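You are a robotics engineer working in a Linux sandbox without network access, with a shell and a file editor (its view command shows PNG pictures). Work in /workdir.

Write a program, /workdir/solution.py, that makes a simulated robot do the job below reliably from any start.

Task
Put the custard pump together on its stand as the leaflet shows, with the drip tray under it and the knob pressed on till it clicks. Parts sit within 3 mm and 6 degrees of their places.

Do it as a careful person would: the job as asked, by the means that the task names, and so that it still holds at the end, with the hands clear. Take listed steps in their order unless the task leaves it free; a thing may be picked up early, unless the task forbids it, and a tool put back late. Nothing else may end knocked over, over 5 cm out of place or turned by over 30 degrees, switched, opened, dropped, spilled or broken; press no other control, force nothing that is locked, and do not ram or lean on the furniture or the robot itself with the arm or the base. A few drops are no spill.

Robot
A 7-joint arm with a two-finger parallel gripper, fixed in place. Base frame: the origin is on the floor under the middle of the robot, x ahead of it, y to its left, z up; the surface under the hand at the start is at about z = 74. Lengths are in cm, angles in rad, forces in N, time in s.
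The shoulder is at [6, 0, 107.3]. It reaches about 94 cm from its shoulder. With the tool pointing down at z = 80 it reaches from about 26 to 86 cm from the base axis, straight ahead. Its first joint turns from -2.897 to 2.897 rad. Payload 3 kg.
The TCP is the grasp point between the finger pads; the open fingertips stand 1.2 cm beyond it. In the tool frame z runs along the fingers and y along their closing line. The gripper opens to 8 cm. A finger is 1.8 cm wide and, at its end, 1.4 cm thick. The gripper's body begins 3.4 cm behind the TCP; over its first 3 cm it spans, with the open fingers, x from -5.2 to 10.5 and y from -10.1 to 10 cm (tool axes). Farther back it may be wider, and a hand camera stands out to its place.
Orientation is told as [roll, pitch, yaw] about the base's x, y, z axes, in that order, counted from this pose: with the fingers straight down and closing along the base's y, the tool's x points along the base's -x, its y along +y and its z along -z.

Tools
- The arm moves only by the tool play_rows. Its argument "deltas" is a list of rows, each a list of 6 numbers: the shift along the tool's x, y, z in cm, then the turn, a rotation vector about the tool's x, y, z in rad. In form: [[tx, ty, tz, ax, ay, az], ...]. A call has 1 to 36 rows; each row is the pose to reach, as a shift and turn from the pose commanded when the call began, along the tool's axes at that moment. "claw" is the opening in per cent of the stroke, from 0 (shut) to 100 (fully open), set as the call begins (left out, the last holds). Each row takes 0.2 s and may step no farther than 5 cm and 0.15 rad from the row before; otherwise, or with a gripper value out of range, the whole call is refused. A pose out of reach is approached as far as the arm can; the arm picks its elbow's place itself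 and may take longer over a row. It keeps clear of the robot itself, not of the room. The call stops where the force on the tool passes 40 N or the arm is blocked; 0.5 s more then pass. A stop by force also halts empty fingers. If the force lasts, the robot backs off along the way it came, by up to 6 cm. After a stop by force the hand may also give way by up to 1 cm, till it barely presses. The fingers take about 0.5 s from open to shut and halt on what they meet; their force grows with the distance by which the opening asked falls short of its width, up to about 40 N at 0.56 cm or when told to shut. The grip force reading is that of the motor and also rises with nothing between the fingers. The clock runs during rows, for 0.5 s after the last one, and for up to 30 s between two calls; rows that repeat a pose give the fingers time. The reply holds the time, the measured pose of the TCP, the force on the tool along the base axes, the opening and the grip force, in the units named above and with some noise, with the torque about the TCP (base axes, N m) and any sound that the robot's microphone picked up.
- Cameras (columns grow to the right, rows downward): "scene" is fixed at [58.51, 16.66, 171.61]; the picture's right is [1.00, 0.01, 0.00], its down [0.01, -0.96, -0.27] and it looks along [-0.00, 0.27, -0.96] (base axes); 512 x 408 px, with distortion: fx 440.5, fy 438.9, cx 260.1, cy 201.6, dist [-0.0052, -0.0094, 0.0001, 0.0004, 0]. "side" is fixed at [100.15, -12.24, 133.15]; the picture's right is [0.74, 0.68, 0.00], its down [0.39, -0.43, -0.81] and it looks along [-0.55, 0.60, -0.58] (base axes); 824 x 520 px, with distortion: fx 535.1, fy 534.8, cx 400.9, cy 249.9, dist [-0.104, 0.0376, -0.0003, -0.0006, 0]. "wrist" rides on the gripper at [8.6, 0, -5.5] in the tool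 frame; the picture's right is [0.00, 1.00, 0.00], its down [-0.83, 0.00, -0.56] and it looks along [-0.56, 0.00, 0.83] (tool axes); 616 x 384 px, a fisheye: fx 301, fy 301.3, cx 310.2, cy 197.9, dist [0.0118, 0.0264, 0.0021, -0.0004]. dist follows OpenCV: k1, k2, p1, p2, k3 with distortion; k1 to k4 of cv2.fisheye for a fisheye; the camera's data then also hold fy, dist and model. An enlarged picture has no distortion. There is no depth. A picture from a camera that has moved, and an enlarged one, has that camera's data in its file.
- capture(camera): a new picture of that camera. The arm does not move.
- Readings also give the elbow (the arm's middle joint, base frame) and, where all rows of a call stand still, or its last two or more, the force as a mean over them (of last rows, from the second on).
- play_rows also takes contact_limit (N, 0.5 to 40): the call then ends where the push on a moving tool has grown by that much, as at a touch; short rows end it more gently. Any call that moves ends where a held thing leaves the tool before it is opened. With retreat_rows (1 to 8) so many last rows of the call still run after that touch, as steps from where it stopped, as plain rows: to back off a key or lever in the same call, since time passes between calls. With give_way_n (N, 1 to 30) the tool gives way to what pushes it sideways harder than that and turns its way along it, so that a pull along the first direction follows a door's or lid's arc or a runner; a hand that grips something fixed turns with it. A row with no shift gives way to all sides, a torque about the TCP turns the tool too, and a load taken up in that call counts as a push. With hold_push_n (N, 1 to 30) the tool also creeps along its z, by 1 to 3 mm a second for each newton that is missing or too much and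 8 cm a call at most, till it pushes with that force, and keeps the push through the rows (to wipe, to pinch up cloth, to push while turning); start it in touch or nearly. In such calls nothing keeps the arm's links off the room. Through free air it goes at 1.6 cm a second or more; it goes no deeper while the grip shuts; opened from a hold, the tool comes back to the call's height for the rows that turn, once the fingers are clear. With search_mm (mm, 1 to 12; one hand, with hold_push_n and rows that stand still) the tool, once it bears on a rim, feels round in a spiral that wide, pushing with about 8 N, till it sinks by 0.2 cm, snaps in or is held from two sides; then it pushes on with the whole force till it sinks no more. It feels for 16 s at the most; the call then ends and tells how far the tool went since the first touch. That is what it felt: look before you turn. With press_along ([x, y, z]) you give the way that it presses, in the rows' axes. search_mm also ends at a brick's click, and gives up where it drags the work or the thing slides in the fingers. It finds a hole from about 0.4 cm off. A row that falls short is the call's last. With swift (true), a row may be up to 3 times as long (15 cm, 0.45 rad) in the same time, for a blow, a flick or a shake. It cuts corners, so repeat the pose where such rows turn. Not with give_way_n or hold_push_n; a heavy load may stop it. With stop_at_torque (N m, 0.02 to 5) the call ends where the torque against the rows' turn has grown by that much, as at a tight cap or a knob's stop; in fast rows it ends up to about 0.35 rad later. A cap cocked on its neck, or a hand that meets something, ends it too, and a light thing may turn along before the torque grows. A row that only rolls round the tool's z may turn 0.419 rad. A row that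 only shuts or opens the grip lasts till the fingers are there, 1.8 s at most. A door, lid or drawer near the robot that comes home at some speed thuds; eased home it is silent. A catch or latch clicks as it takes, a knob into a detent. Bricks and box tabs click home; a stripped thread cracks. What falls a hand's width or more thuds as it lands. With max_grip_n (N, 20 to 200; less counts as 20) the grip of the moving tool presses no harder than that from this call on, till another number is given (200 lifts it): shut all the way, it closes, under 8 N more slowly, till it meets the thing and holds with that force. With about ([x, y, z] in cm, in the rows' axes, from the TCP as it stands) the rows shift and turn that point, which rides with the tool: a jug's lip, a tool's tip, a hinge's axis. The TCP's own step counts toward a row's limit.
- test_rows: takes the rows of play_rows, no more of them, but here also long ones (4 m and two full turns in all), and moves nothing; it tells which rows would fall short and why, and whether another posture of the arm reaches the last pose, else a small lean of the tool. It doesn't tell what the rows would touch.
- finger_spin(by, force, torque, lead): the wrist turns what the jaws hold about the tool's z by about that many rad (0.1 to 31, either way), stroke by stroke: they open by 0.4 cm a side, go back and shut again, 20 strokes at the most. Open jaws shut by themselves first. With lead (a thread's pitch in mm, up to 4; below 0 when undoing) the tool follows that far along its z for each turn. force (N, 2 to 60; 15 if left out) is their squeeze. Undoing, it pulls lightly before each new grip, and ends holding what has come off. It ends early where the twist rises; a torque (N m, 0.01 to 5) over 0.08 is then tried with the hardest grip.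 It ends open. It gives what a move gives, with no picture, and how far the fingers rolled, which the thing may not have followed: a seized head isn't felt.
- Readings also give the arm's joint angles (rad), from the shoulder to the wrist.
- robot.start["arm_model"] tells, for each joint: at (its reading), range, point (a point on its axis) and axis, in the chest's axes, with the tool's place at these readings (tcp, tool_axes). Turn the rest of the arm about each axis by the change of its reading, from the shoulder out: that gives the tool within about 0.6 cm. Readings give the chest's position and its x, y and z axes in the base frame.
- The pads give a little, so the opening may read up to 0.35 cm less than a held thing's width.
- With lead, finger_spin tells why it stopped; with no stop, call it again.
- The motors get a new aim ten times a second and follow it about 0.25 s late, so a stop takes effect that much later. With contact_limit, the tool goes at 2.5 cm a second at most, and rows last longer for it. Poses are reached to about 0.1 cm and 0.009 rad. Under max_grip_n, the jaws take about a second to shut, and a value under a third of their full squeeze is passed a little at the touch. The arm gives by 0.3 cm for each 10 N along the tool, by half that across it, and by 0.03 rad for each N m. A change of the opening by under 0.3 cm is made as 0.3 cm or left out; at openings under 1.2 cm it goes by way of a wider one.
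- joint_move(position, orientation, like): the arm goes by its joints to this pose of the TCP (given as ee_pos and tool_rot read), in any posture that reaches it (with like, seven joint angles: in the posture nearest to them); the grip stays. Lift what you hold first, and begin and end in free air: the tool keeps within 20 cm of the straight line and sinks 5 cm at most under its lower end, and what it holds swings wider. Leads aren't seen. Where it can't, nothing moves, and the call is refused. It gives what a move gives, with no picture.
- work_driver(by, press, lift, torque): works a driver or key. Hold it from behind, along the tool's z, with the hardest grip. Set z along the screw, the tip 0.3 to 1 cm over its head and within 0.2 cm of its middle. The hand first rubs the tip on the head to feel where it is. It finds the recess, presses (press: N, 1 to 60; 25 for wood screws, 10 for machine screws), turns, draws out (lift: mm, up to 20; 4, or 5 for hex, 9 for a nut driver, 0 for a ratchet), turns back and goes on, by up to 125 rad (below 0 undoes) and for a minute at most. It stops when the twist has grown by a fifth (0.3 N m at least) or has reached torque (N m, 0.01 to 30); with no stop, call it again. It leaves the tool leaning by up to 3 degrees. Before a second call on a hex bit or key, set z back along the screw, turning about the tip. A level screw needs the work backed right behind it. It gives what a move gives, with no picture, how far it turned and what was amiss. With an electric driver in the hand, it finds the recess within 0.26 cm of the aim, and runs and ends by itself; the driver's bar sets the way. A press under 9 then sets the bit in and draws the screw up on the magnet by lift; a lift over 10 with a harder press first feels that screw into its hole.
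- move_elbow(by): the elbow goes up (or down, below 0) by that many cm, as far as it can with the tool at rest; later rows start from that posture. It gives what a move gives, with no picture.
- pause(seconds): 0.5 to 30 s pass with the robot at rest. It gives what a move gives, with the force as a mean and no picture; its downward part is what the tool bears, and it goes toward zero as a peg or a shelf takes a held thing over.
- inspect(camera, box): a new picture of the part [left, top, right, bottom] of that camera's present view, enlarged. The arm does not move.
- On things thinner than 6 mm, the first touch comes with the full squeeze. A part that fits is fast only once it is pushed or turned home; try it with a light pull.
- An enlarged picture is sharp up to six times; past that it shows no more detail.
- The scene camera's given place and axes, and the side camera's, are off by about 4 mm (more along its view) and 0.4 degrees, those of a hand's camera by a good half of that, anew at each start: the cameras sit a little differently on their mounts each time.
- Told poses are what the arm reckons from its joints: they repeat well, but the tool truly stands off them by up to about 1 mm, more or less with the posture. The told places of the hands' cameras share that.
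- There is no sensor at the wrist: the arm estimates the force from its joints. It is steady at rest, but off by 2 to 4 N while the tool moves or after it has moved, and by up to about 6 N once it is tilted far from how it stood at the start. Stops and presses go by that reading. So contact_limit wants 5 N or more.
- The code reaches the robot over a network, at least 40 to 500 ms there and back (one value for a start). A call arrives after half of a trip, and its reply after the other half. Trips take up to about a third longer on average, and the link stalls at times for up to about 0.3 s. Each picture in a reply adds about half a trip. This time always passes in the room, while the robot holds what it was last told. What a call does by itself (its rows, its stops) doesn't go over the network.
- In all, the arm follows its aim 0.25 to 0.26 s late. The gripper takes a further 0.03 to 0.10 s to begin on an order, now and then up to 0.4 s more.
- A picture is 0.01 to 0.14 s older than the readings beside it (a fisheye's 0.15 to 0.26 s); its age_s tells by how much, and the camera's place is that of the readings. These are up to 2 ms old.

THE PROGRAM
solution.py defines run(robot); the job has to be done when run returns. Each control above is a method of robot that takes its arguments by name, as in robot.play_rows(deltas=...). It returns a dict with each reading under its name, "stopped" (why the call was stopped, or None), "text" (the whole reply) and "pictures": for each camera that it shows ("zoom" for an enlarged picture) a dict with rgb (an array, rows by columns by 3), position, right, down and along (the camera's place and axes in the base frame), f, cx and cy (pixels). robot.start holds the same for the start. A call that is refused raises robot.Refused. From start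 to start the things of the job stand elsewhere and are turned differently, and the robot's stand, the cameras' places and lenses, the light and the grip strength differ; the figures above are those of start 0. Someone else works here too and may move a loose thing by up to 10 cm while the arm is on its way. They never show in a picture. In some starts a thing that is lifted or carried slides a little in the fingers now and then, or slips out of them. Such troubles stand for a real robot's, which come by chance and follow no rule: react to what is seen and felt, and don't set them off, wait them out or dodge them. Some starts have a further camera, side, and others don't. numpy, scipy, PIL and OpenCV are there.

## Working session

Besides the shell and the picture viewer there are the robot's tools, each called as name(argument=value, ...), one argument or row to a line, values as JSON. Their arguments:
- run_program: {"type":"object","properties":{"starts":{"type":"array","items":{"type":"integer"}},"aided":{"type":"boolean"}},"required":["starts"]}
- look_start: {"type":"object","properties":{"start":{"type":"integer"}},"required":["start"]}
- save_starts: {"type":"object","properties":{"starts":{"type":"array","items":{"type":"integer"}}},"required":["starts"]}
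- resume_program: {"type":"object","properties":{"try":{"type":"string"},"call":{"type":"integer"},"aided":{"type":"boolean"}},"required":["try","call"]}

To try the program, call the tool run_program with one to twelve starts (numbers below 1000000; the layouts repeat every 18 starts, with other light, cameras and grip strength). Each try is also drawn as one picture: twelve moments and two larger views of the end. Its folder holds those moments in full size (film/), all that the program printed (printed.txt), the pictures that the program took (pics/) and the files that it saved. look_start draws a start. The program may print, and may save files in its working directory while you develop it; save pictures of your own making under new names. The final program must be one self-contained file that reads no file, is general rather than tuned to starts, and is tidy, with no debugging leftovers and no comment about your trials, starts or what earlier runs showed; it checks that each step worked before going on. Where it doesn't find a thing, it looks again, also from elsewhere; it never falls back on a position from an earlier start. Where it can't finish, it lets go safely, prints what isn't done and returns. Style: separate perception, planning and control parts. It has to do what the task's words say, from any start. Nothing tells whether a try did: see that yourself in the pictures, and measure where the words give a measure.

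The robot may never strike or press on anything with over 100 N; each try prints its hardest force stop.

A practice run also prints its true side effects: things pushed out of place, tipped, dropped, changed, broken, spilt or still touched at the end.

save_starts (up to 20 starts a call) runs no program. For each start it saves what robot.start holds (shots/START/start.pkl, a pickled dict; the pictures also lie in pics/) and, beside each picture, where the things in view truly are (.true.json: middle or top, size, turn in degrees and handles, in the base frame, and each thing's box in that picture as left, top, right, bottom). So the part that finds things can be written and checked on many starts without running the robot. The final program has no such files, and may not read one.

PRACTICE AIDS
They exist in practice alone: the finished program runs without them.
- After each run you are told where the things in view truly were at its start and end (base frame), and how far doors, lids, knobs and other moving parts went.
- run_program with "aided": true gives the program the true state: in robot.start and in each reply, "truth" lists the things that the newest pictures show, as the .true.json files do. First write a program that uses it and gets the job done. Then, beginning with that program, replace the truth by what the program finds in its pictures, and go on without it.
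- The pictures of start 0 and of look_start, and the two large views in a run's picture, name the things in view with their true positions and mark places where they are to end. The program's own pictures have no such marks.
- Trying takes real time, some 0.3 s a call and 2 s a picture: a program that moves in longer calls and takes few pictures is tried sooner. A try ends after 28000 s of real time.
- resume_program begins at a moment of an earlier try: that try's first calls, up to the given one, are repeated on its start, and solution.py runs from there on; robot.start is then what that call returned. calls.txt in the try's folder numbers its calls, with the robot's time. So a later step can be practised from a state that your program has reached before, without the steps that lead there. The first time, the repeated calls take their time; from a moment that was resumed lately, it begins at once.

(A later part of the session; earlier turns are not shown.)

```bash
cd /workdir; cat src/k_plan.py
```

```text
# ======================================================================================
# Planning: clearances, routes, grasps and ways into the seats
# ======================================================================================

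AMPLE = 2.5
HOVER = 4.0
SHORT = 0.25
LOOK_HEIGHT = 7.0
AWKWARD = 18.0
STEEPEST = 1.3
TILTS = np.radians([0, 10, -10, 18, -18, 26, -26, 34, -34, 42, -42, 48, -48])
TRAY_WAYS = [[(0, -7.6, HOVER), (0, -7.6, 0.03), (0, 0.08, 0.03)]] + [
    [(x, y, height + HOVER), (x, y, height), (0, -0.7, height), (0, -0.7, 0.03), (0, 0.08, 0.03)]
    for x, y, height in ((0, -7.2, 1.6), (0, -7.2, 3.0), (7, -0.7, 1.2), (-7, -0.7, 1.2),
                         (7, -0.7, 3.0), (-7, -0.7, 3.0))]


@dataclass
class Choice:
    """Tool poses to pass through and how awkward they are; for a grasp, also the load that it gives."""

    cost: float
    tools: np.ndarray = None
    load: Load = None


def planned(choice, message):
    """The tool poses of a choice; a trouble if there was no way."""
    if choice.tools is None:
        raise Trouble(message, weight=2)
    return choice.tools


def gaps(balls, solids, level):
    """For the table and each solid, and for each pose, the least gap that the balls leave."""
    centres, radii = balls[..., :3], balls[..., 3]
    least = [(centres[..., 2] - radii).min(axis=1) - level]
    for shape, place in solids:
        middle, half = bounds(shape)
        local = carry(inverse(place), centres)
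        near = np.all(np.abs(local - middle) < half + (radii + AMPLE)[..., None], axis=-1)
        room = np.full(radii.shape, AMPLE)
        room[near] = shape.distance(local[near]) - radii[near]
        least.append(room.min(axis=1))
    return np.minimum(least, AMPLE)


def robot_gaps(table, tools, opening, load=None):
    hand = hand_balls(round(opening, 1))
    balls = [placed(hand if load is None else np.vstack([hand, load.balls()]), tools),
             Posture(tools).balls() + [0, 0, 0, 1.0]]
    return gaps(np.concatenate(balls, axis=1), table.obstacles(), table.level)


def strain(tools):
    """How hard each pose is on the arm; infinite where it cannot be taken."""
    posture = Posture(tools)
    roll, bend, twist = posture.joints[:, 4:].T
    tilt = np.arccos(np.clip(-tools[:, 2, 2], -1, 1))
    excess = np.array([(2.5 - posture.spare) / 2.2, (posture.spare - 43) / 4, (np.abs(roll) - 0.95) / 0.3,
                       (-0.3 - bend) / 0.2, (np.abs(twist - TWIST_MIDDLE) - TWIST_SPAN) / 0.2 + 1,
                       (tilt - 0.8) / (STEEPEST - 0.8)]).clip(0)
    cost = 2 * roll ** 2 + 0.1 * twist ** 2 + 7 * np.sum(excess ** 2, axis=0)
    return np.where(excess.max(axis=0) < 1, cost, np.inf)


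def easiest(table, options, opening, load=None):
    """The least awkward of several options, each a series of tool poses; the last poses are checked first."""
    options = np.array(options)
    costs = strain(options.reshape(-1, 4, 4)).reshape(options.shape[:2]).max(axis=1)
    room = np.full((len(table.obstacles()) + 1, len(options)), AMPLE)
    for step in reversed(range(options.shape[1])):
        possible = np.isfinite(costs)
        if not possible.any():
            return Choice(np.inf)
        room[:, possible] = np.minimum(room[:, possible], robot_gaps(table, options[possible, step], opening, load))
        costs[room.min(axis=0) < 0] = np.inf
    costs += np.sum(np.maximum(1.8 - room, 0) ** 2, axis=0)
    return Choice(costs.min(), options[costs.argmin()] if np.isfinite(costs.min()) else None)


def within_reach(tools, spare=0.8):
    """The poses, drawn toward the robot as far as needed."""
    tools = np.array(tools)
    for _ in range(4):
        lacking = np.maximum(spare - Posture(tools).spare, 0)[:, None]
        tools[:, :3, 3] -= lacking * unit((tools[:, :3, 3] - SHOULDER) * [1, 1, 0])
    return tools


def to_polar(tool):
    """Azimuth, radius, height, two angles of lean and the wrist's twist."""
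    offset = tool[:3, 3] - SHOULDER
    local = turn(-heading(offset) * UP) @ tool[:3, :3]
    swing = turn_onto(-UP, local[:, 2])
    twist, joint = -heading(-(swing.T @ local)[:, 0]), Posture(tool[None]).joints[0, 6]
    return np.r_[heading(offset), np.hypot(*offset[:2]), tool[2, 3], turn_vector(swing)[:2],
                 joint + wrap(twist - joint)]


def from_polar(values):
    azimuth, radius, height, lean_x, lean_y, twist = values
    spin = turn(azimuth * UP)
    return pose(SHOULDER * [1, 1, 0] + spin @ [radius, 0, height],
                spin @ turn([lean_x, lean_y, 0]) @ tool_rotation(-twist))


def route(table, start, goal, opening, load=None):
    """Three legs of tool poses from start to goal: up as far as needed, round the robot's axis, and down."""
    first, last = to_polar(start), to_polar(goal)
    spare = min(0.8, *Posture(np.array([start, goal])).spare)
    best = Choice(np.inf)
    detours = sorted((rise + pull, rise, pull) for rise in np.arange(0, 33, 2.5) for pull in (0, 8, 18))
    for detour, rise, pull in detours:
        if 0.4 * detour >= best.cost:
            break
        high = [np.r_[end[0], max(end[1] - pull, min(end[1], 38)), max(first[2], last[2]) + rise, end[3:]]
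                for end in (first, last)]
        knots = np.array([first, *high, last])
        counts = np.int32(np.linalg.norm(np.diff(knots, axis=0) * [70, 1, 1, 14, 14, 14], axis=1) / 1.8) + 1
        tools = within_reach([start] + [from_polar(near + share * (far - near))
                                        for near, far, count in zip(knots, knots[1:], counts)
                                        for share in np.arange(1, count + 1) / count], spare)
        room = robot_gaps(table, tools, opening, load)
        cost = 0.4 * detour + np.sum((AMPLE - room[1:]) ** 2)
        if np.all(room >= np.minimum(room[:, :1], 0) - 0.05) and cost < best.cost:
            best = Choice(cost, np.split(tools[1:], np.cumsum(counts)[:2]))
    if best.tools is None:
        raise Trouble("there is no clear route for the arm")
    return best.tools


def parking_poses(table, eye):
    """High poses beside the work from which the arm hides little of it from an eye, best first."""
    centre = table.centre()
    points = np.array([centre + (x, y, 0) for x in range(-36, 37, 6) for y in range(-36, 37, 6)
                       if np.hypot(x, y) < 37 and 40 < np.linalg.norm((centre + (x, y, 0) - SHOULDER)[:2]) < 88])
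    azimuths = np.clip(heading(centre - SHOULDER) + np.array([-1.0, -0.7, -0.35, 0, 0.35, 0.7, 1.0]), -1.7, 1.7)
    tools = np.array([from_polar([azimuth, radius, table.level + 32, 0, 0, 0])
                      for azimuth in azimuths for radius in (32, 42)])
    balls, rays = Posture(tools).balls(), unit(points - eye)
    offsets = balls[:, :, None, :3] - eye
    hides = np.linalg.norm(offsets - dot(offsets, rays) * rays, axis=-1) < balls[:, :, 3:] + 6
    costs = hides.any(axis=1).mean(axis=1) + 0.001 * np.linalg.norm(tools[:, :3, 3] - centre, axis=1)
    first = tools[costs.argmin()]
    return first, tools[np.argmin(costs + (np.linalg.norm(tools[:, :3, 3] - first[:3, 3], axis=1) < 25))]


def lookouts(table):
    """Poses from which the hand camera looks down on the table, part by part."""
    azimuth = heading(table.centre() - SHOULDER)
    return [from_polar([azimuth + aside, 48, table.level + 32, 0, 0, 0]) for aside in (0, 0.4, -0.4)]


def calibration_poses(table, kind):
    """Poses that show a thing to the hand camera from all round and in several parts of its picture."""
    over = table.places[kind][:3, 3] + (LOOK_HEIGHT + 4) * UP
    azimuth = heading(over - SHOULDER)
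    views = ((1.2, 0, 0), (0, 0, 0), (0, 0, 10), (0, 0, -10), (0, -0.45, 0), (-1.6, 0, 0), (-3.1, 0, 0))
    return [easiest(table, [[pose(over + lift * UP, tool_rotation(azimuth - twist, tilt)) @ pose((0, aside, 0))]
                            for lift in (0, 3, 6, 10)], STROKE) for twist, tilt, aside in views]


def viewing_poses(table, kind, point, opening, lens_at):
    """Two poses from which the hand camera sees, from different sides, a part that may rest at a point; best first."""
    over = point + max(2 * bounds(kind.shape)[1][2] + 5, 11) * UP
    points = np.array([carry(place, [1.5, 0, 1]) for place in spun(pose(point), 8)])
    solids, choices = Built(*table.solids()), []
    for yaw in heading(point - SHOULDER) + np.arange(-1.6, 3.3, 0.4):
        tools = within_reach([pose(over + lift * UP, tool_rotation(yaw)) for lift in (0, 4, 8, 13)])
        choice = easiest(table, tools[:, None], opening)
        if np.isfinite(choice.cost):
            lens = lens_at(choice.tools[0])
            unseen = hidden(points, lens.eye, solids, 25.0) | ~lens.shows(lens.project(points), 30)
            choices.append((choice.cost + 30 * unseen.mean(), unit(lens.eye - point), choice.tools[0]))
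    pairs = [(first[0] + second[0] + 25 * first[1] @ second[1], first[2], second[2])
             for first, second in itertools.combinations(sorted(choices, key=lambda choice: choice[0]), 2)]
    return min(pairs, key=lambda pair: pair[0])[1:] if pairs else ()


def tip_reach(tilt):
    """How far below the pads' pivot the fingers end when the tool is tilted."""
    return (FINGERTIP - PAD_PIVOT) * np.cos(tilt) + FINGER_HALF_WIDTH * abs(np.sin(tilt))


def grip_of(hold, tilt, flip):
    """The tool's pose in an upright part's axes. The fingers reach no deeper for a tilt."""
    rotation = tool_rotation(np.pi / 2 * hold.crosswise + flip, tilt)
    return pose(hold.point + (tip_reach(tilt) - FINGERTIP) * UP, rotation) @ pose(-PAD_PIVOT * UP)


def alike(kind, place):
    """The poses in which a part would fill the same room."""
    return [place] if kind is TRAY else spun(place, 24)


def along(tool, offsets, spacing=2.0):
    """The tool shifted through a series of offsets, with poses in between."""
    offsets = np.array(offsets, float)
    points = [offsets[0]] + [near + share * (far - near) for near, far in zip(offsets, offsets[1:])
                             for share in np.linspace(0, 1, int(np.linalg.norm(far - near) / spacing) + 2)[1:]]
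    return np.array([shifted(tool, point) for point in points])


def way_in(table, load):
    """How to bring a held part into its seat: the tool's poses from the hover to the release."""
    kind, seat = load.kind, table.seat(load.kind)
    if load.hold.squeeze_to or (kind is TRAY and load.hold.point != TRAY.hold.point):
        return Choice(np.inf)
    if kind is not TRAY:
        offsets = np.outer([kind.seat.travel + HOVER, kind.seat.drop], UP)
        return easiest(table, [along(goal @ inverse(load.place), offsets, 2.5) for goal in alike(kind, seat)],
                       load.hold.opening)
    tool, best = seat @ inverse(load.place), Choice(np.inf)
    for rank, way in enumerate(TRAY_WAYS):
        offsets = np.array(way) @ seat[:3, :3].T
        tools = along(tool, offsets)
        cost = (5 * (rank > 0) + rank / 2 + easiest(table, [tools], load.hold.opening).cost
                + easiest(table.without(STAND), [tools], 0.0, load).cost)
        if cost < best.cost:
            best = Choice(cost, np.array([shifted(tool, offset) for offset in offsets]))
    return best


def way_out(table, load, tool, on_pump):
    """How to take a part that has just been gripped clear of what it rests on."""
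    if not on_pump or load.kind is not TRAY:
        return within_reach([shifted(tool, (3.5 + on_pump * load.kind.seat.travel) * UP)], 0.3)
    seat = table.seat(TRAY)
    out = carry(inverse(seat), (tool @ load.place)[:3, 3])[1] - TRAY_WAYS[0][0][1]
    return along(tool, [1.5 * UP, 1.5 * UP - out * seat[:3, 1]])


def way_onto(table, kind, opening):
    """How to bring the fingertips down on top of a part in its seat."""
    top = carry(table.seat(kind), kind.shape.height * UP)
    for tilt in TILTS:
        tips = pose((0.05 + FINGER_HALF_WIDTH * abs(np.sin(tilt))) * UP, tool_rotation(0, tilt)) @ pose(-FINGERTIP * UP)
        options = [along(spot @ tips, np.outer([kind.seat.travel + HOVER, 0], UP)) for spot in spun(pose(top), 24)]
        choice = easiest(table.without(kind).without(table.base_of(kind)), options, opening)
        if choice.cost < AWKWARD:
            return choice
    return Choice(np.inf)


def sighting_pose(table, load, opening, hover, lens_at, points):
    """A pose near the hover from which the hand camera sees the points past the held part."""
    back = -unit(hover[:3, 0] * [1, 1, 0])
    best = Choice(np.inf, hover)
    shifts = [away * back + aside * np.cross(UP, back) + lift * UP for away, aside, lift in
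              itertools.product((0, 2, 4, 6, 8, 11, 15), (0, 5, -5, 10, -10, 15, -15), (0, 2.5, 5, 9, 13))]
    for shift in sorted(shifts, key=np.linalg.norm):
        tool, cost = shifted(hover, shift), 0.3 * np.linalg.norm(shift)
        if cost >= best.cost:
            break
        lens = lens_at(tool)
        screens = Built((load.kind.shape, tool @ load.place), *finger_screens(opening, tool))
        cost += 30 * np.mean(hidden(points, lens.eye, screens, 25.0) | ~lens.shows(lens.project(points), 8))
        cost += 20 * max(0.65 - unit(lens.eye - points.mean(axis=0))[2], 0)
        if cost < best.cost and np.isfinite(easiest(table, [[tool]], opening, load).cost):
            best = Choice(cost, tool)
    return best.tools


def way_down(table, load, spot):
    """How to put a held part on the table at a spot; the last bit of the way is left to be felt."""
    if abs(np.pi - lean(load.place) - lean(spot)) > STEEPEST:
        return Choice(np.inf)
    tools = [goal @ inverse(squared(load.place, np.array([0, 1, 0])) if lean(spot) > 0.1 else load.place)
             for goal in alike(load.kind, spot)]
    options = [along(tool, np.outer([HOVER, SHORT], UP)) for tool in tools if tool[2, 2] < 0 and abs(tool[2, 1]) < 0.6]
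    return easiest(table, options, load.hold.opening) if options else Choice(np.inf)


def approach(tool, backward):
    return along(tool, np.outer([LOOK_HEIGHT, 0], backward), 2.5)


def usual_grips(kind, place):
    """For each way to take a part from its top: the price, the load, and the options from the look at it down."""
    standing = is_upright(place)
    for hold, tilt in itertools.product((kind.hold, *kind.other_holds), TILTS):
        if hold.snug and tilt:
            continue
        price = (14 * tilt ** 2 + 3 * abs(tilt) if standing else 3 * tilt ** 2 + 3) + 4 * (hold is not kind.hold)
        for flip in (0, np.pi) if any(hold.point[:2]) else (0,):
            grip = grip_of(hold, tilt, flip)
            tools = [spot @ grip for spot in alike(kind, place)]
            yield (price, Load(kind, hold, inverse(grip)),
                   [approach(tool, UP if standing else -tool[:3, 2]) for tool in tools])


def fallen_grips(kind, place, level):
    """The same for a part that lies or stands on its head; the fingers close along the table."""
    ways = itertools.product(TILTS, kind.rest.holds, ends(kind, place), (0, np.pi), (1.0, 0.6))
    for tilt, hold, end, side, depth in ways:
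        yaw = heading(end[:, 2])
        point = carry(squared(end, turn(yaw * UP)[:, 1]), hold.point)
        bite = min(depth + 0.2 * abs(np.sin(tilt)), point[2] - level - 0.22)
        if bite < 0.27 or (depth < 1 and bite < depth):
            continue
        rotation = tool_rotation(yaw + side + np.pi / 2 * hold.crosswise, tilt)
        tool = pose(point + (tip_reach(tilt) - bite) * UP, rotation) @ pose(-PAD_PIVOT * UP)
        load = Load(kind, hold, inverse(tool) @ end)
        tools = [spot @ inverse(load.place) for spot in spun(end, 12 if lean(end) > np.pi - 0.2 else 1)]
        yield (3 * tilt ** 2 + 6 * max(1 - bite, 0) + 2 * hold.crosswise, load,
               [approach(tool, -tool[:3, 2]) for tool in tools])


def grips(table, kind):
    place = table.places[kind]
    yield from usual_grips(kind, place)
    if not is_upright(place):
        yield from fallen_grips(kind, place, table.level)


def way_to_grip(table, load, options):
    """The easiest of the options; where room is short, with the fingers opened less."""
    for price, hold in ((0, load.hold), (2, load.hold.tight())):
        if (choice := easiest(table, options, hold.opening)).tools is not None:
            return Choice(price + choice.cost, choice.tools, replace(load, hold=hold))
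    return Choice(np.inf)


def possible_loads(table, kind):
    """The ways of holding a loose part that the hand can get to."""
    return filter(None, (way_to_grip(table, load, options).load for _, load, options in grips(table, kind)))


def grasp(table, kind, onward):
    """The best grasp of a loose part; `onward` prices what follows with that load."""
    best, rest = Choice(np.inf), table.without(kind)
    for price, load, options in grips(table, kind):
        if price < best.cost and price + (taking := way_to_grip(table, load, options)).cost < best.cost:
            cost = price + taking.cost + onward(rest, taking.load).cost
            if cost < best.cost:
                best = replace(taking, cost=cost)
    return best


def free_points(table, kind, radius):
    """Points among the things on the table with a radius free round them, nearest and roomiest first."""
    solids = table.without(kind).solids()
    low, high = table.ground.min(axis=0), table.ground.max(axis=0)
    points = np.array([(x, y, table.level)
                       for x in np.arange(low[0], high[0], 2.0) for y in np.arange(low[1], high[1], 2.0)
                       if cv2.pointPolygonTest(table.ground, (float(x), float(y)), True) > 0.4 * radius + 0.5])
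    room = np.min([shape.distance(carry(inverse(place), points + 0.7 * UP)) for shape, place in solids], axis=0)
    reach = np.linalg.norm((points - SHOULDER)[:, :2], axis=1)
    cost = (0.1 * np.linalg.norm(points - table.places[kind][:3, 3], axis=1) + np.maximum(radius + 7 - room, 0)
            + 0.5 * np.maximum(np.abs(reach - 60) - 12, 0))
    chosen = []
    for index in np.argsort(cost):
        if room[index] > radius + 1.5 and all(np.linalg.norm(points[index] - point) > 4.2 for point in chosen):
            chosen.append(points[index])
    return chosen[:16]


def standing_spots(table, kind):
    middle, half = bounds(kind.shape)
    yaws = heading(table.seat(kind)[:, 0]) + np.array([0, 0.9, -0.9] if kind is TRAY else [0])
    return [upright(*point, yaw) @ pose(-middle * [1, 1, 0])
            for point in free_points(table, kind, 0.8 * np.linalg.norm(half[:2])) for yaw in yaws]


def leaning_spots(table, kind, leans):
    """Free places for a part with its axis at one of these leans, in degrees."""
    places = [(point, resting(kind, point, np.radians(angle), yaw))
              for point in free_points(table, kind, 0.6 * bounds(kind.shape)[1].max() + 0.5)
              for angle in leans for yaw in np.arange(12) * np.pi / 6]
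    spots = [shifted(place, (point - middle_of(kind.shape, place)) * [1, 1, 0]) for point, place in places]
    solids = Built(*table.solids([kind]))
    return [spot for spot in spots if solids.distance(carry(spot, skeleton(kind.shape))).min() > 1.2]


def lying_spots(table, kind):
    return leaning_spots(table, kind, [angle for angle in kind.rest.leans if 0 < angle < 120][:1])


def first_spot(table, kind, loads, spots, limit=AWKWARD):
    """The first of the spots on which the part can be put down with one of the loads, or None."""
    rest = table.without(kind)
    return next((spot for spot in spots if any(way_down(rest, load, spot).cost < limit for load in loads)), None)


def way_to_rest(table, load, tool):
    """How to put a held part back, or down where there is room: standing or lying if it can be, else as it hangs."""
    kind, held = load.kind, table.with_place(load.kind, tool @ load.place)
    spots = [*load.vacated, *standing_spots(held, kind), *lying_spots(held, kind)]
    if (spot := first_spot(held, kind, [load], spots, np.inf)) is not None:
        return way_down(table, load, spot)
    reach = max(load.balls()[:, 2].max(), FINGERTIP) + SHORT
    return easiest(table, [along(pose(point, tool_rotation(yaw)), np.outer([reach + HOVER, reach], UP))
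                           for point in free_points(held, kind, 1.0) for yaw in np.arange(12) * np.pi / 6],
                   load.hold.opening, load)


def fitting_cost(table, kind):
    return grasp(table.at_step(kind), kind, way_in).cost


def graspable(table, kind):
    return any(possible_loads(table, kind))


def hinders(table, other, kind, limit):
    """Whether a part would be easier to fit, or could be taken at all, without another."""
    cleared = table.without(other)
    return fitting_cost(cleared, kind) < limit or graspable(cleared, kind) > graspable(table, kind)


def set_aside(table, moved, for_kind, limit=AWKWARD):
    """A spot on which one part stands so that it and another (or the same) are easy to take, or None."""
    loads = list(possible_loads(table, moved))

    def serves(spot):
        afters = (table.with_place(moved, spot @ upright(miss, miss, 0, 0.1 * miss)) for miss in (0.35, -0.35))
        return first_spot(table, moved, loads, [spot]) is not None and all(
            fitting_cost(after, moved) < limit and (moved is for_kind or graspable(after, for_kind))
            for after in afters)

    return next(filter(serves, standing_spots(table, moved)), None)


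def lay_better(table, kind):
    """A spot for a fallen part that cannot be stood up in one go, or None.

    It is let go where it rights itself, or toppled if it is on its head, or laid so that it can be fitted from there.
    """
    loads = list(possible_loads(table, kind))
    if not loads:
        return None
    if lean(table.places[kind]) > 2.2:
        return first_spot(table, kind, loads, leaning_spots(table, kind, (95, 115)))
    spot = first_spot(table, kind, loads, leaning_spots(table, kind, [kind.rest.rights])) if kind.rest.rights else None
    if spot is not None or fitting_cost(table, kind) < AWKWARD + 6 or not (spots := lying_spots(table, kind)):
        return spot
    then = table.at_step(kind).without(kind)
    endings = sorted(((price + way_in(then, load).cost, load)
                      for price, load, _ in fallen_grips(kind, spots[0], table.level)),
                     key=lambda ending: ending[0])[:10]

    def fits_from(spot):
        takes = ((price, load, spot @ inverse(load.place)) for price, load in endings if price < AWKWARD)
        return any(price + easiest(then.with_place(kind, spot), [approach(tool, -tool[:3, 2])], load.hold.opening).cost
                   < AWKWARD + 3 for price, load, tool in takes)

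    return first_spot(table, kind, loads, filter(fits_from, spots))


def preparation(table, kind, limit):
    """The part and spot of a move that should come first if fitting this part is more awkward than a limit, or None."""
    for later in table.loose():
        then = table.at_step(later)
        for other in then.loose()[1:]:
            then = then.without(other)
        if later is not kind and not graspable(then, later) and (spot := set_aside(table, later, later)) is not None:
            return later, spot
    if not is_upright(table.places[kind]):
        if (spot := set_aside(table, kind, kind, limit)) is not None or (spot := lay_better(table, kind)) is not None:
            return kind, spot
    cost = fitting_cost(table, kind)
    if cost < limit + 6 * (not is_upright(table.places[kind])):
        return None
    sites = [table.places[kind][:3, 3], table.seat(kind)[:3, 3]]
    parts = sorted(table.loose(), key=lambda other: np.linalg.norm(sites - table.places[other][:3, 3], axis=1).min())
    for bearable in (limit, min(cost - 4, 2 * limit)):
        for moved in parts:
            if bearable >= limit and (moved is kind or hinders(table, moved, kind, bearable)):
                if (spot := set_aside(table, moved, kind, bearable)) is not None:
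                    return moved, spot
    return None
```

```bash
cd /workdir; cat src/m_arm.py src/p_job.py
```

```text
# ======================================================================================
# Control: the arm and its gripper
# ======================================================================================

class Arm:
    """Moves the tool through poses given in the base frame."""

    ROW_TURN = 0.1
    ROWS = 28

    def __init__(self, robot):
        self.robot, self.opening, self.load, self.clicked = robot, STROKE, None, False
        self._note(robot.start)
        self.aim = self.tool

    def _note(self, reply):
        self.reply, self.width = reply, reply["gripper_width"]
        self.tool = pose(reply["ee_pos"], Rotation.from_euler("xyz", reply["tool_rot"]).as_matrix() @ DOWNWARD)
        self.clicked |= any(line.startswith("heard") and ("snap" in line or "click" in line)
                            for line in reply["text"].splitlines())

    def _halt(self):
        reason = self.reply["stopped"] or "out of reach"
        return Trouble(f"the arm stopped on its way ({reason})", weight=6 if "force" in reason else 2)

    def lag(self):
        """By how much the tool stands beside its aim; added to the next aim, it makes up for that."""
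        return (self.aim - self.tool)[:3, 3] * [1, 1, 0]

    def holding(self):
        load = self.load
        return load is not None and not load.lost and self.width > max(0.5 * load.hold.width, 0.12) - 0.05

    def play(self, tools, **options):
        """Plays one row for each pose; tells whether the last was reached without a stop."""
        rows = [np.r_[step[:3, 3], turn_vector(step)].tolist() for step in inverse(self.aim) @ np.array(tools)]
        self._note(self.robot.play_rows(deltas=rows, **options))
        distance, angle = gap(tools[-1], self.tool)
        ended = self.reply["stopped"] or "out of reach" in self.reply["text"]
        self.aim = self.tool if ended else tools[-1]
        if self.load is not None and "left the tool" in (self.reply["stopped"] or ""):
            self.load.lost = True
            raise Trouble(f"the {self.load.kind.name} has slipped out of the fingers")
        return not ended and distance < 1.0 and angle < 0.06

    def follow(self, tools, stride=3.5, **options):
        """Goes through the poses at `stride` a row, easing in and out; False if something stopped it."""
        tools = [self.aim, *tools]
        sizes = [max(distance / stride, angle / self.ROW_TURN, 1e-6) for distance, angle in map(gap, tools, tools[1:])]
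        marks = np.r_[0, np.cumsum(sizes)]
        ends = np.linspace(0, marks[-1], int(marks[-1] / self.ROWS) + 2)
        for begin, end in zip(ends, ends[1:]):
            count = int(end - begin) + (3 if stride > 1 else 1)
            speeds = np.minimum(np.minimum(np.arange(1, count + 1), np.arange(count, 0, -1)), 3 if stride > 1 else 1)
            spots = np.interp(begin + (end - begin) * np.cumsum(speeds) / speeds.sum(), marks, np.arange(len(marks)))
            indices = np.minimum(np.int32(spots), len(tools) - 2)
            rows = [blend(tools[index], tools[index + 1], spot - index) for index, spot in zip(indices, spots)]
            if not self.play(rows + rows[-1:], **options):
                return False
        return True

    def move(self, tools, stride=3.5):
        if not self.follow(tools, stride):
            raise self._halt()

    def feel(self, goal, stride=0.45, limit=7):
        """Moves slowly toward a pose until it is there or held up; tells by how much it fell short."""
        way, short = unit((goal - self.aim)[:3, 3]), np.inf
        while True:
            unstopped = self.follow([goal], stride, contact_limit=limit)
            before, short = short, (goal - self.tool)[:3, 3] @ way
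            if unstopped or short < 0.12 or before - short < 0.12:
                return short

    def press_until_click(self):
        """Presses down, harder each time, until a click has been heard."""
        for force in (20, 30, 36):
            if not self.clicked:
                self.follow([shifted(self.aim, -2.4 * UP)], 0.15, contact_limit=force)

    def stop_pressing(self):
        self.rise(max(self.tool[2, 3] - self.aim[2, 3], 0) + 0.04, 0.3)

    def rise(self, height, stride=1.5):
        self.move(within_reach([shifted(self.aim, height * UP)], min(0.8, Posture(self.aim[None]).spare[0])), stride)

    def set_opening(self, opening):
        self.opening = min(opening, STROKE)
        self.play([self.aim], claw=100 * self.opening / STROKE)

    def grip(self, opening):
        """Shuts the fingers; a soft part, which is not squeezed fully, gets time to spring back."""
        self.play([self.aim] * (6 if opening else 1), claw=100 * opening / STROKE)
        self.opening = self.width

    def swing(self, tools):
        """Goes along the poses by the joints, in short moves that each end with the elbow on top."""
        joints = Posture(np.array([self.aim, *tools])).joints
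        bent = np.r_[0, np.cumsum(np.abs(np.diff(joints[:, 1:6], axis=0)).max(axis=1))]
        stops = np.searchsorted(bent, np.linspace(0, bent[-1], int(bent[-1] / 0.45) + 2)[1:-1])
        drifted = [0] if abs(self.reply["joint angles"][2]) > 0.45 else []
        done = 0
        for index in [*drifted, *stops, len(tools)]:
            goal = tools[index - 1] if index else self.aim
            try:
                self._note(self.robot.joint_move(
                    position=goal[:3, 3].tolist(), like=joints[index].tolist(),
                    orientation=Rotation.from_matrix(goal[:3, :3] @ DOWNWARD).as_euler("xyz").tolist()))
                self.aim = self.tool
            except self.robot.Refused:
                self.move([*tools[done:index], goal])
            if self.reply["stopped"]:
                raise self._halt()
            done = index

    def travel(self, table, goal):
        """Goes to a pose by a clear route; with a load, smoothly all the way."""
        up, across, down = route(table, self.aim, goal, self.opening, self.load)
        if self.load is not None or len(across) < 5:
            self.move([*up, *across, *down])
            return
        if len(up) > 1:
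            self.move(up)
        self.swing(across)
        if len(down) > 1:
            self.move(down)


# ======================================================================================
# Control: the job, step by step
# ======================================================================================

class Job:
    """Fits one part after another; after any trouble it frees the hand and looks again."""

    PATIENCE = 12
    TAMPING = {RING: 2.7, KNOB: 0.0}
    PROBES = 0.15 * np.array([(0, 0), (1, 0), (-1, 0), (0, 1), (0, -1)])

    def __init__(self, robot):
        self.troubles = (Trouble, robot.Refused, np.linalg.LinAlgError, cv2.error)
        self.arm = Arm(robot)
        self.scout = Scout(robot, self.arm)
        self.table = self.scout.table
        self.handled = None
        self.moves, self.setbacks = Counter(), Counter()

    def pick(self, kind, onward):
        """Takes a part in the way that suits what follows."""
        arm, table, self.handled = self.arm, self.table, kind
        choice = grasp(table, kind, onward)
        tools = planned(choice, f"the {kind.name} cannot be reached")
        hold, before = choice.load.hold, table.places[kind]
        arm.set_opening(hold.opening)
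        arm.travel(table, tools[0])
        self.scout.look_at(kind)
        self.scout.check_neighbours(kind)
        place, on_pump = table.places[kind], table.on_pump(kind)
        turning = kind is TRAY or not is_upright(place)
        above, grip = (place @ inverse(before) if turning else pose((place - before)[:3, 3])) @ tools[[0, -1]]
        arm.move([blend(above, grip, 0.36)], 1.5)
        reached = arm.feel(shifted(grip, arm.lag())) < 0.25
        if reached:
            arm.grip(hold.squeeze_to)
        if not reached or abs(arm.width - hold.width) > 0.3:
            if reached:
                arm.set_opening(max(hold.opening, arm.width + 0.4))
            arm.move([above], 1.5)
            raise Trouble(f"the fingers did not {'close on' if reached else 'get down to'} the {kind.name}")
        missed = inverse(arm.tool) @ grip
        missed = pose(missed[:3, 3] * [1, 0, 1], turn(turn_vector(missed) * [0, 1, 0]))
        end = max(ends(kind, table.places.pop(kind)), key=lambda end: end[:, 2] @ (grip @ choice.load.place)[:, 2])
        arm.load = Load(kind, hold, missed @ inverse(grip) @ end, () if on_pump or lean(place) > 0.01 else (place,))
        self.scout.examined.discard(kind)
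        self.scout.check_load()
        arm.move(way_out(table, arm.load, arm.aim, on_pump), 0.8)
        self.scout.check_neighbours(kind)

    def let_go(self, place, height):
        """Opens the fingers and rises from a part that should now be at a place."""
        load, self.arm.load = self.arm.load, None
        self.table.places[load.kind] = place
        self.arm.set_opening(max(load.hold.opening, self.arm.width + 0.4))
        self.arm.rise(height)

    def put_down(self, tools):
        arm = self.arm
        arm.travel(self.table, tools[0])
        arm.feel(shifted(tools[-1], (0.03 - SHORT) * UP), 0.3)
        self.let_go(arm.tool @ arm.load.place, LOOK_HEIGHT)

    def put_aside(self, kind, spot):
        arm, table, message = self.arm, self.table, f"the {kind.name} cannot be put down as it is held"
        self.pick(kind, lambda rest, load: way_down(rest, load, spot))
        arm.travel(table, within_reach([shifted(planned(way_down(table, arm.load, spot), message)[0], HOVER * UP)])[0])
        self.scout.check_load()
        self.scout.check_neighbours(kind)
        self.put_down(planned(way_down(table, arm.load, spot), message))
        if lean(spot) < 0.01:
            table.places[kind] = spot
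            self.scout.look_at(kind)
        else:
            self.scout.survey(kind)

    def sight(self, kind):
        """Brings the held part near its seat, measures both and gives the way in."""
        arm, table = self.arm, self.table
        message = f"the {kind.name} cannot be put in as it is held"
        hover = planned(way_in(table, arm.load), message)[0]
        if kind is TRAY:
            points = carry(table.places[STAND], skeleton(STAND.shape)[::8])
        else:
            points = np.array([carry(place, [2.0, 0, 0]) for place in spun(pose(table.mouth(kind)), 12)])
        arm.travel(table, sighting_pose(table, arm.load, arm.opening, hover, self.scout.eyes.hand_lens, points))
        self.scout.check_load()
        self.scout.measure_base(kind)
        self.scout.check_neighbours(table.base_of(kind))
        return planned(way_in(table, arm.load), message)

    def slide_in(self, way):
        """Slides the tray between the rails; False if it had to be taken back."""
        arm = self.arm
        arm.travel(self.table, way[0])
        arm.move([shifted(way[1], 0.5 * UP)], 1.0)
        trim, across = arm.lag(), self.table.places[STAND][:3, 0]
        for count, (before, tool) in enumerate(zip(way, way[1:]), 1):
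            lowering = before[2, 3] > tool[2, 3] + 0.5
            for aside in (0, 0.25, -0.25, 0.5, -0.5) if lowering else (0,):
                if aside:
                    arm.move([shifted(tool, trim + aside * across + UP)], 0.8)
                if arm.feel(shifted(tool, trim + aside * across), 0.35) < (0.2 if lowering else 0.35):
                    trim = trim + aside * across
                    break
            else:
                arm.move(way[:count][::-1], 1.0)
                return False
        return True

    def lower_in(self, kind, way):
        """Lowers a round part over or into its base; False if it had to be taken back."""
        arm, seat = self.arm, kind.seat
        aside = (self.table.mouth(kind) - self.table.seat(kind)[:3, 3]) * [1, 1, 0]
        over = shifted(way[-1], aside + (seat.travel - seat.drop) * UP)
        arm.travel(self.table, shifted(over, HOVER * UP))
        arm.move([shifted(over, 0.6 * UP)], 1.0)
        trim, depth = arm.lag(), 0.45 if kind is RING else 0.7
        for count, probe in enumerate(self.PROBES @ over[:3, :2].T * [1, 1, 0]):
            if count:
                arm.move([shifted(arm.aim, 0.4 * UP), shifted(over, trim + probe + 0.3 * UP)], 0.4)
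            if arm.feel(shifted(over, trim + probe - depth * UP), 0.2) < 0.3:
                if kind is KNOB:
                    arm.press_until_click()
                elif kind is RING:
                    arm.stop_pressing()
                if kind in (RING, KNOB) or arm.feel(shifted(way[-1], trim + probe), 0.3) < 0.3:
                    return True
                break
        arm.rise(over[2, 3] + HOVER - arm.aim[2, 3], 0.8)
        return False

    def tamp(self, kind):
        """Pushes a part the rest of its way with the fingertips."""
        arm, opening = self.arm, self.TAMPING[kind]
        tools = planned(way_onto(self.table, kind, opening), f"the {kind.name} cannot be pushed home")
        arm.set_opening(opening)
        arm.travel(self.table, tools[0])
        arm.feel(tools[-1], 0.3)
        if kind is KNOB:
            arm.press_until_click()
        arm.move(tools[:1], 1.5)
        arm.set_opening(kind.hold.opening)

    def settle(self, kind):
        """Counts a part as fitted if it is seen to be home, or can be pushed there."""
        home = self.scout.seated(kind)
        stuck = kind is RING and not home and kind in self.table.places
        if stuck or (kind is KNOB and home and not self.arm.clicked):
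            self.tamp(kind)
            home = self.scout.seated(kind)
        if home and (kind is not KNOB or self.arm.clicked):
            self.table.fitted.append(kind)
            self.arm.clicked = False
        return kind in self.table.fitted

    def fit(self, kind):
        self.pick(kind, way_in)
        for _ in range(3):
            way = self.sight(kind)
            if self.slide_in(way) if kind is TRAY else self.lower_in(kind, way):
                self.let_go(self.table.seat(kind), LOOK_HEIGHT + kind.seat.travel * (kind.seat.onto == "plunger") / 2)
                if not self.settle(kind):
                    raise Trouble(f"the {kind.name} is not home")
                return
        raise Trouble(f"the {kind.name} met something on its way in")

    def already_home(self, kind):
        """Looks whether a part that is on the pump, or nowhere to be seen, sits in its seat."""
        if kind in self.table.places and not self.table.on_pump(kind):
            return False
        table = self.table.doubting(kind)
        for tool in viewing_poses(table, kind, table.seat(kind)[:3, 3], self.arm.opening, self.scout.eyes.hand_lens):
            self.arm.travel(table, tool)
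            if self.settle(kind):
                return True
        return False

    def advance(self):
        """Takes the next step."""
        kind = self.table.next_part()
        if not self.scout.calibrated:
            self.scout.calibrate()
            return
        self.handled = kind
        if self.already_home(kind):
            return
        bearable = AWKWARD + 2 * self.moves[kind]
        if kind not in self.table.places:
            self.scout.survey(kind)
            if kind not in self.table.places:
                raise Impasse(f"the {kind.name} is nowhere to be seen")
        elif self.moves[kind] < self.PATIENCE and (move := preparation(self.table, kind, bearable)):
            self.moves[kind] += 1
            self.put_aside(*move)
        else:
            self.fit(kind)

    def free_hand(self):
        """Puts down what the hand still holds, or notes where it was lost, and rises."""
        arm, table = self.arm, self.table
        if arm.holding():
            self.put_down(planned(way_to_rest(table, arm.load, arm.tool), "there is no room to put a part down"))
        elif arm.load is not None:
            self.let_go(upright(*(arm.tool @ arm.load.place)[:2, 3], table.level), 5)

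    def assemble(self):
        self.scout.find_stand()
        unsure = True
        while len(self.table.fitted) < len(STEPS):
            try:
                if unsure:
                    self.free_hand()
                    self.scout.survey(self.handled)
                    unsure = False
                self.advance()
            except self.troubles as trouble:
                self.setbacks[self.table.next_part()] += getattr(trouble, "weight", 2)
                if self.setbacks[self.table.next_part()] > self.PATIENCE:
                    raise Impasse(trouble) from trouble
                print(f"Looking again: {trouble}.")
                unsure = True

    def withdraw(self):
        """Leaves the hand empty and clear of everything."""
        for _ in range(3):
            try:
                self.free_hand()
                self.arm.rise(6)
                return
            except self.troubles as trouble:
                print(f"While withdrawing: {trouble}.")


def run(robot):
    job = Job(robot)
    try:
        job.assemble()
    except (Impasse, *job.troubles) as reason:
        print(f"Stopping: {reason}.")
    job.withdraw()
    left = [kind.name for kind in STEPS if kind not in job.table.fitted]
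    print(f"Not done: fitting the {', '.join(left)}." if left else "The pump is assembled and the knob has clicked.")
```

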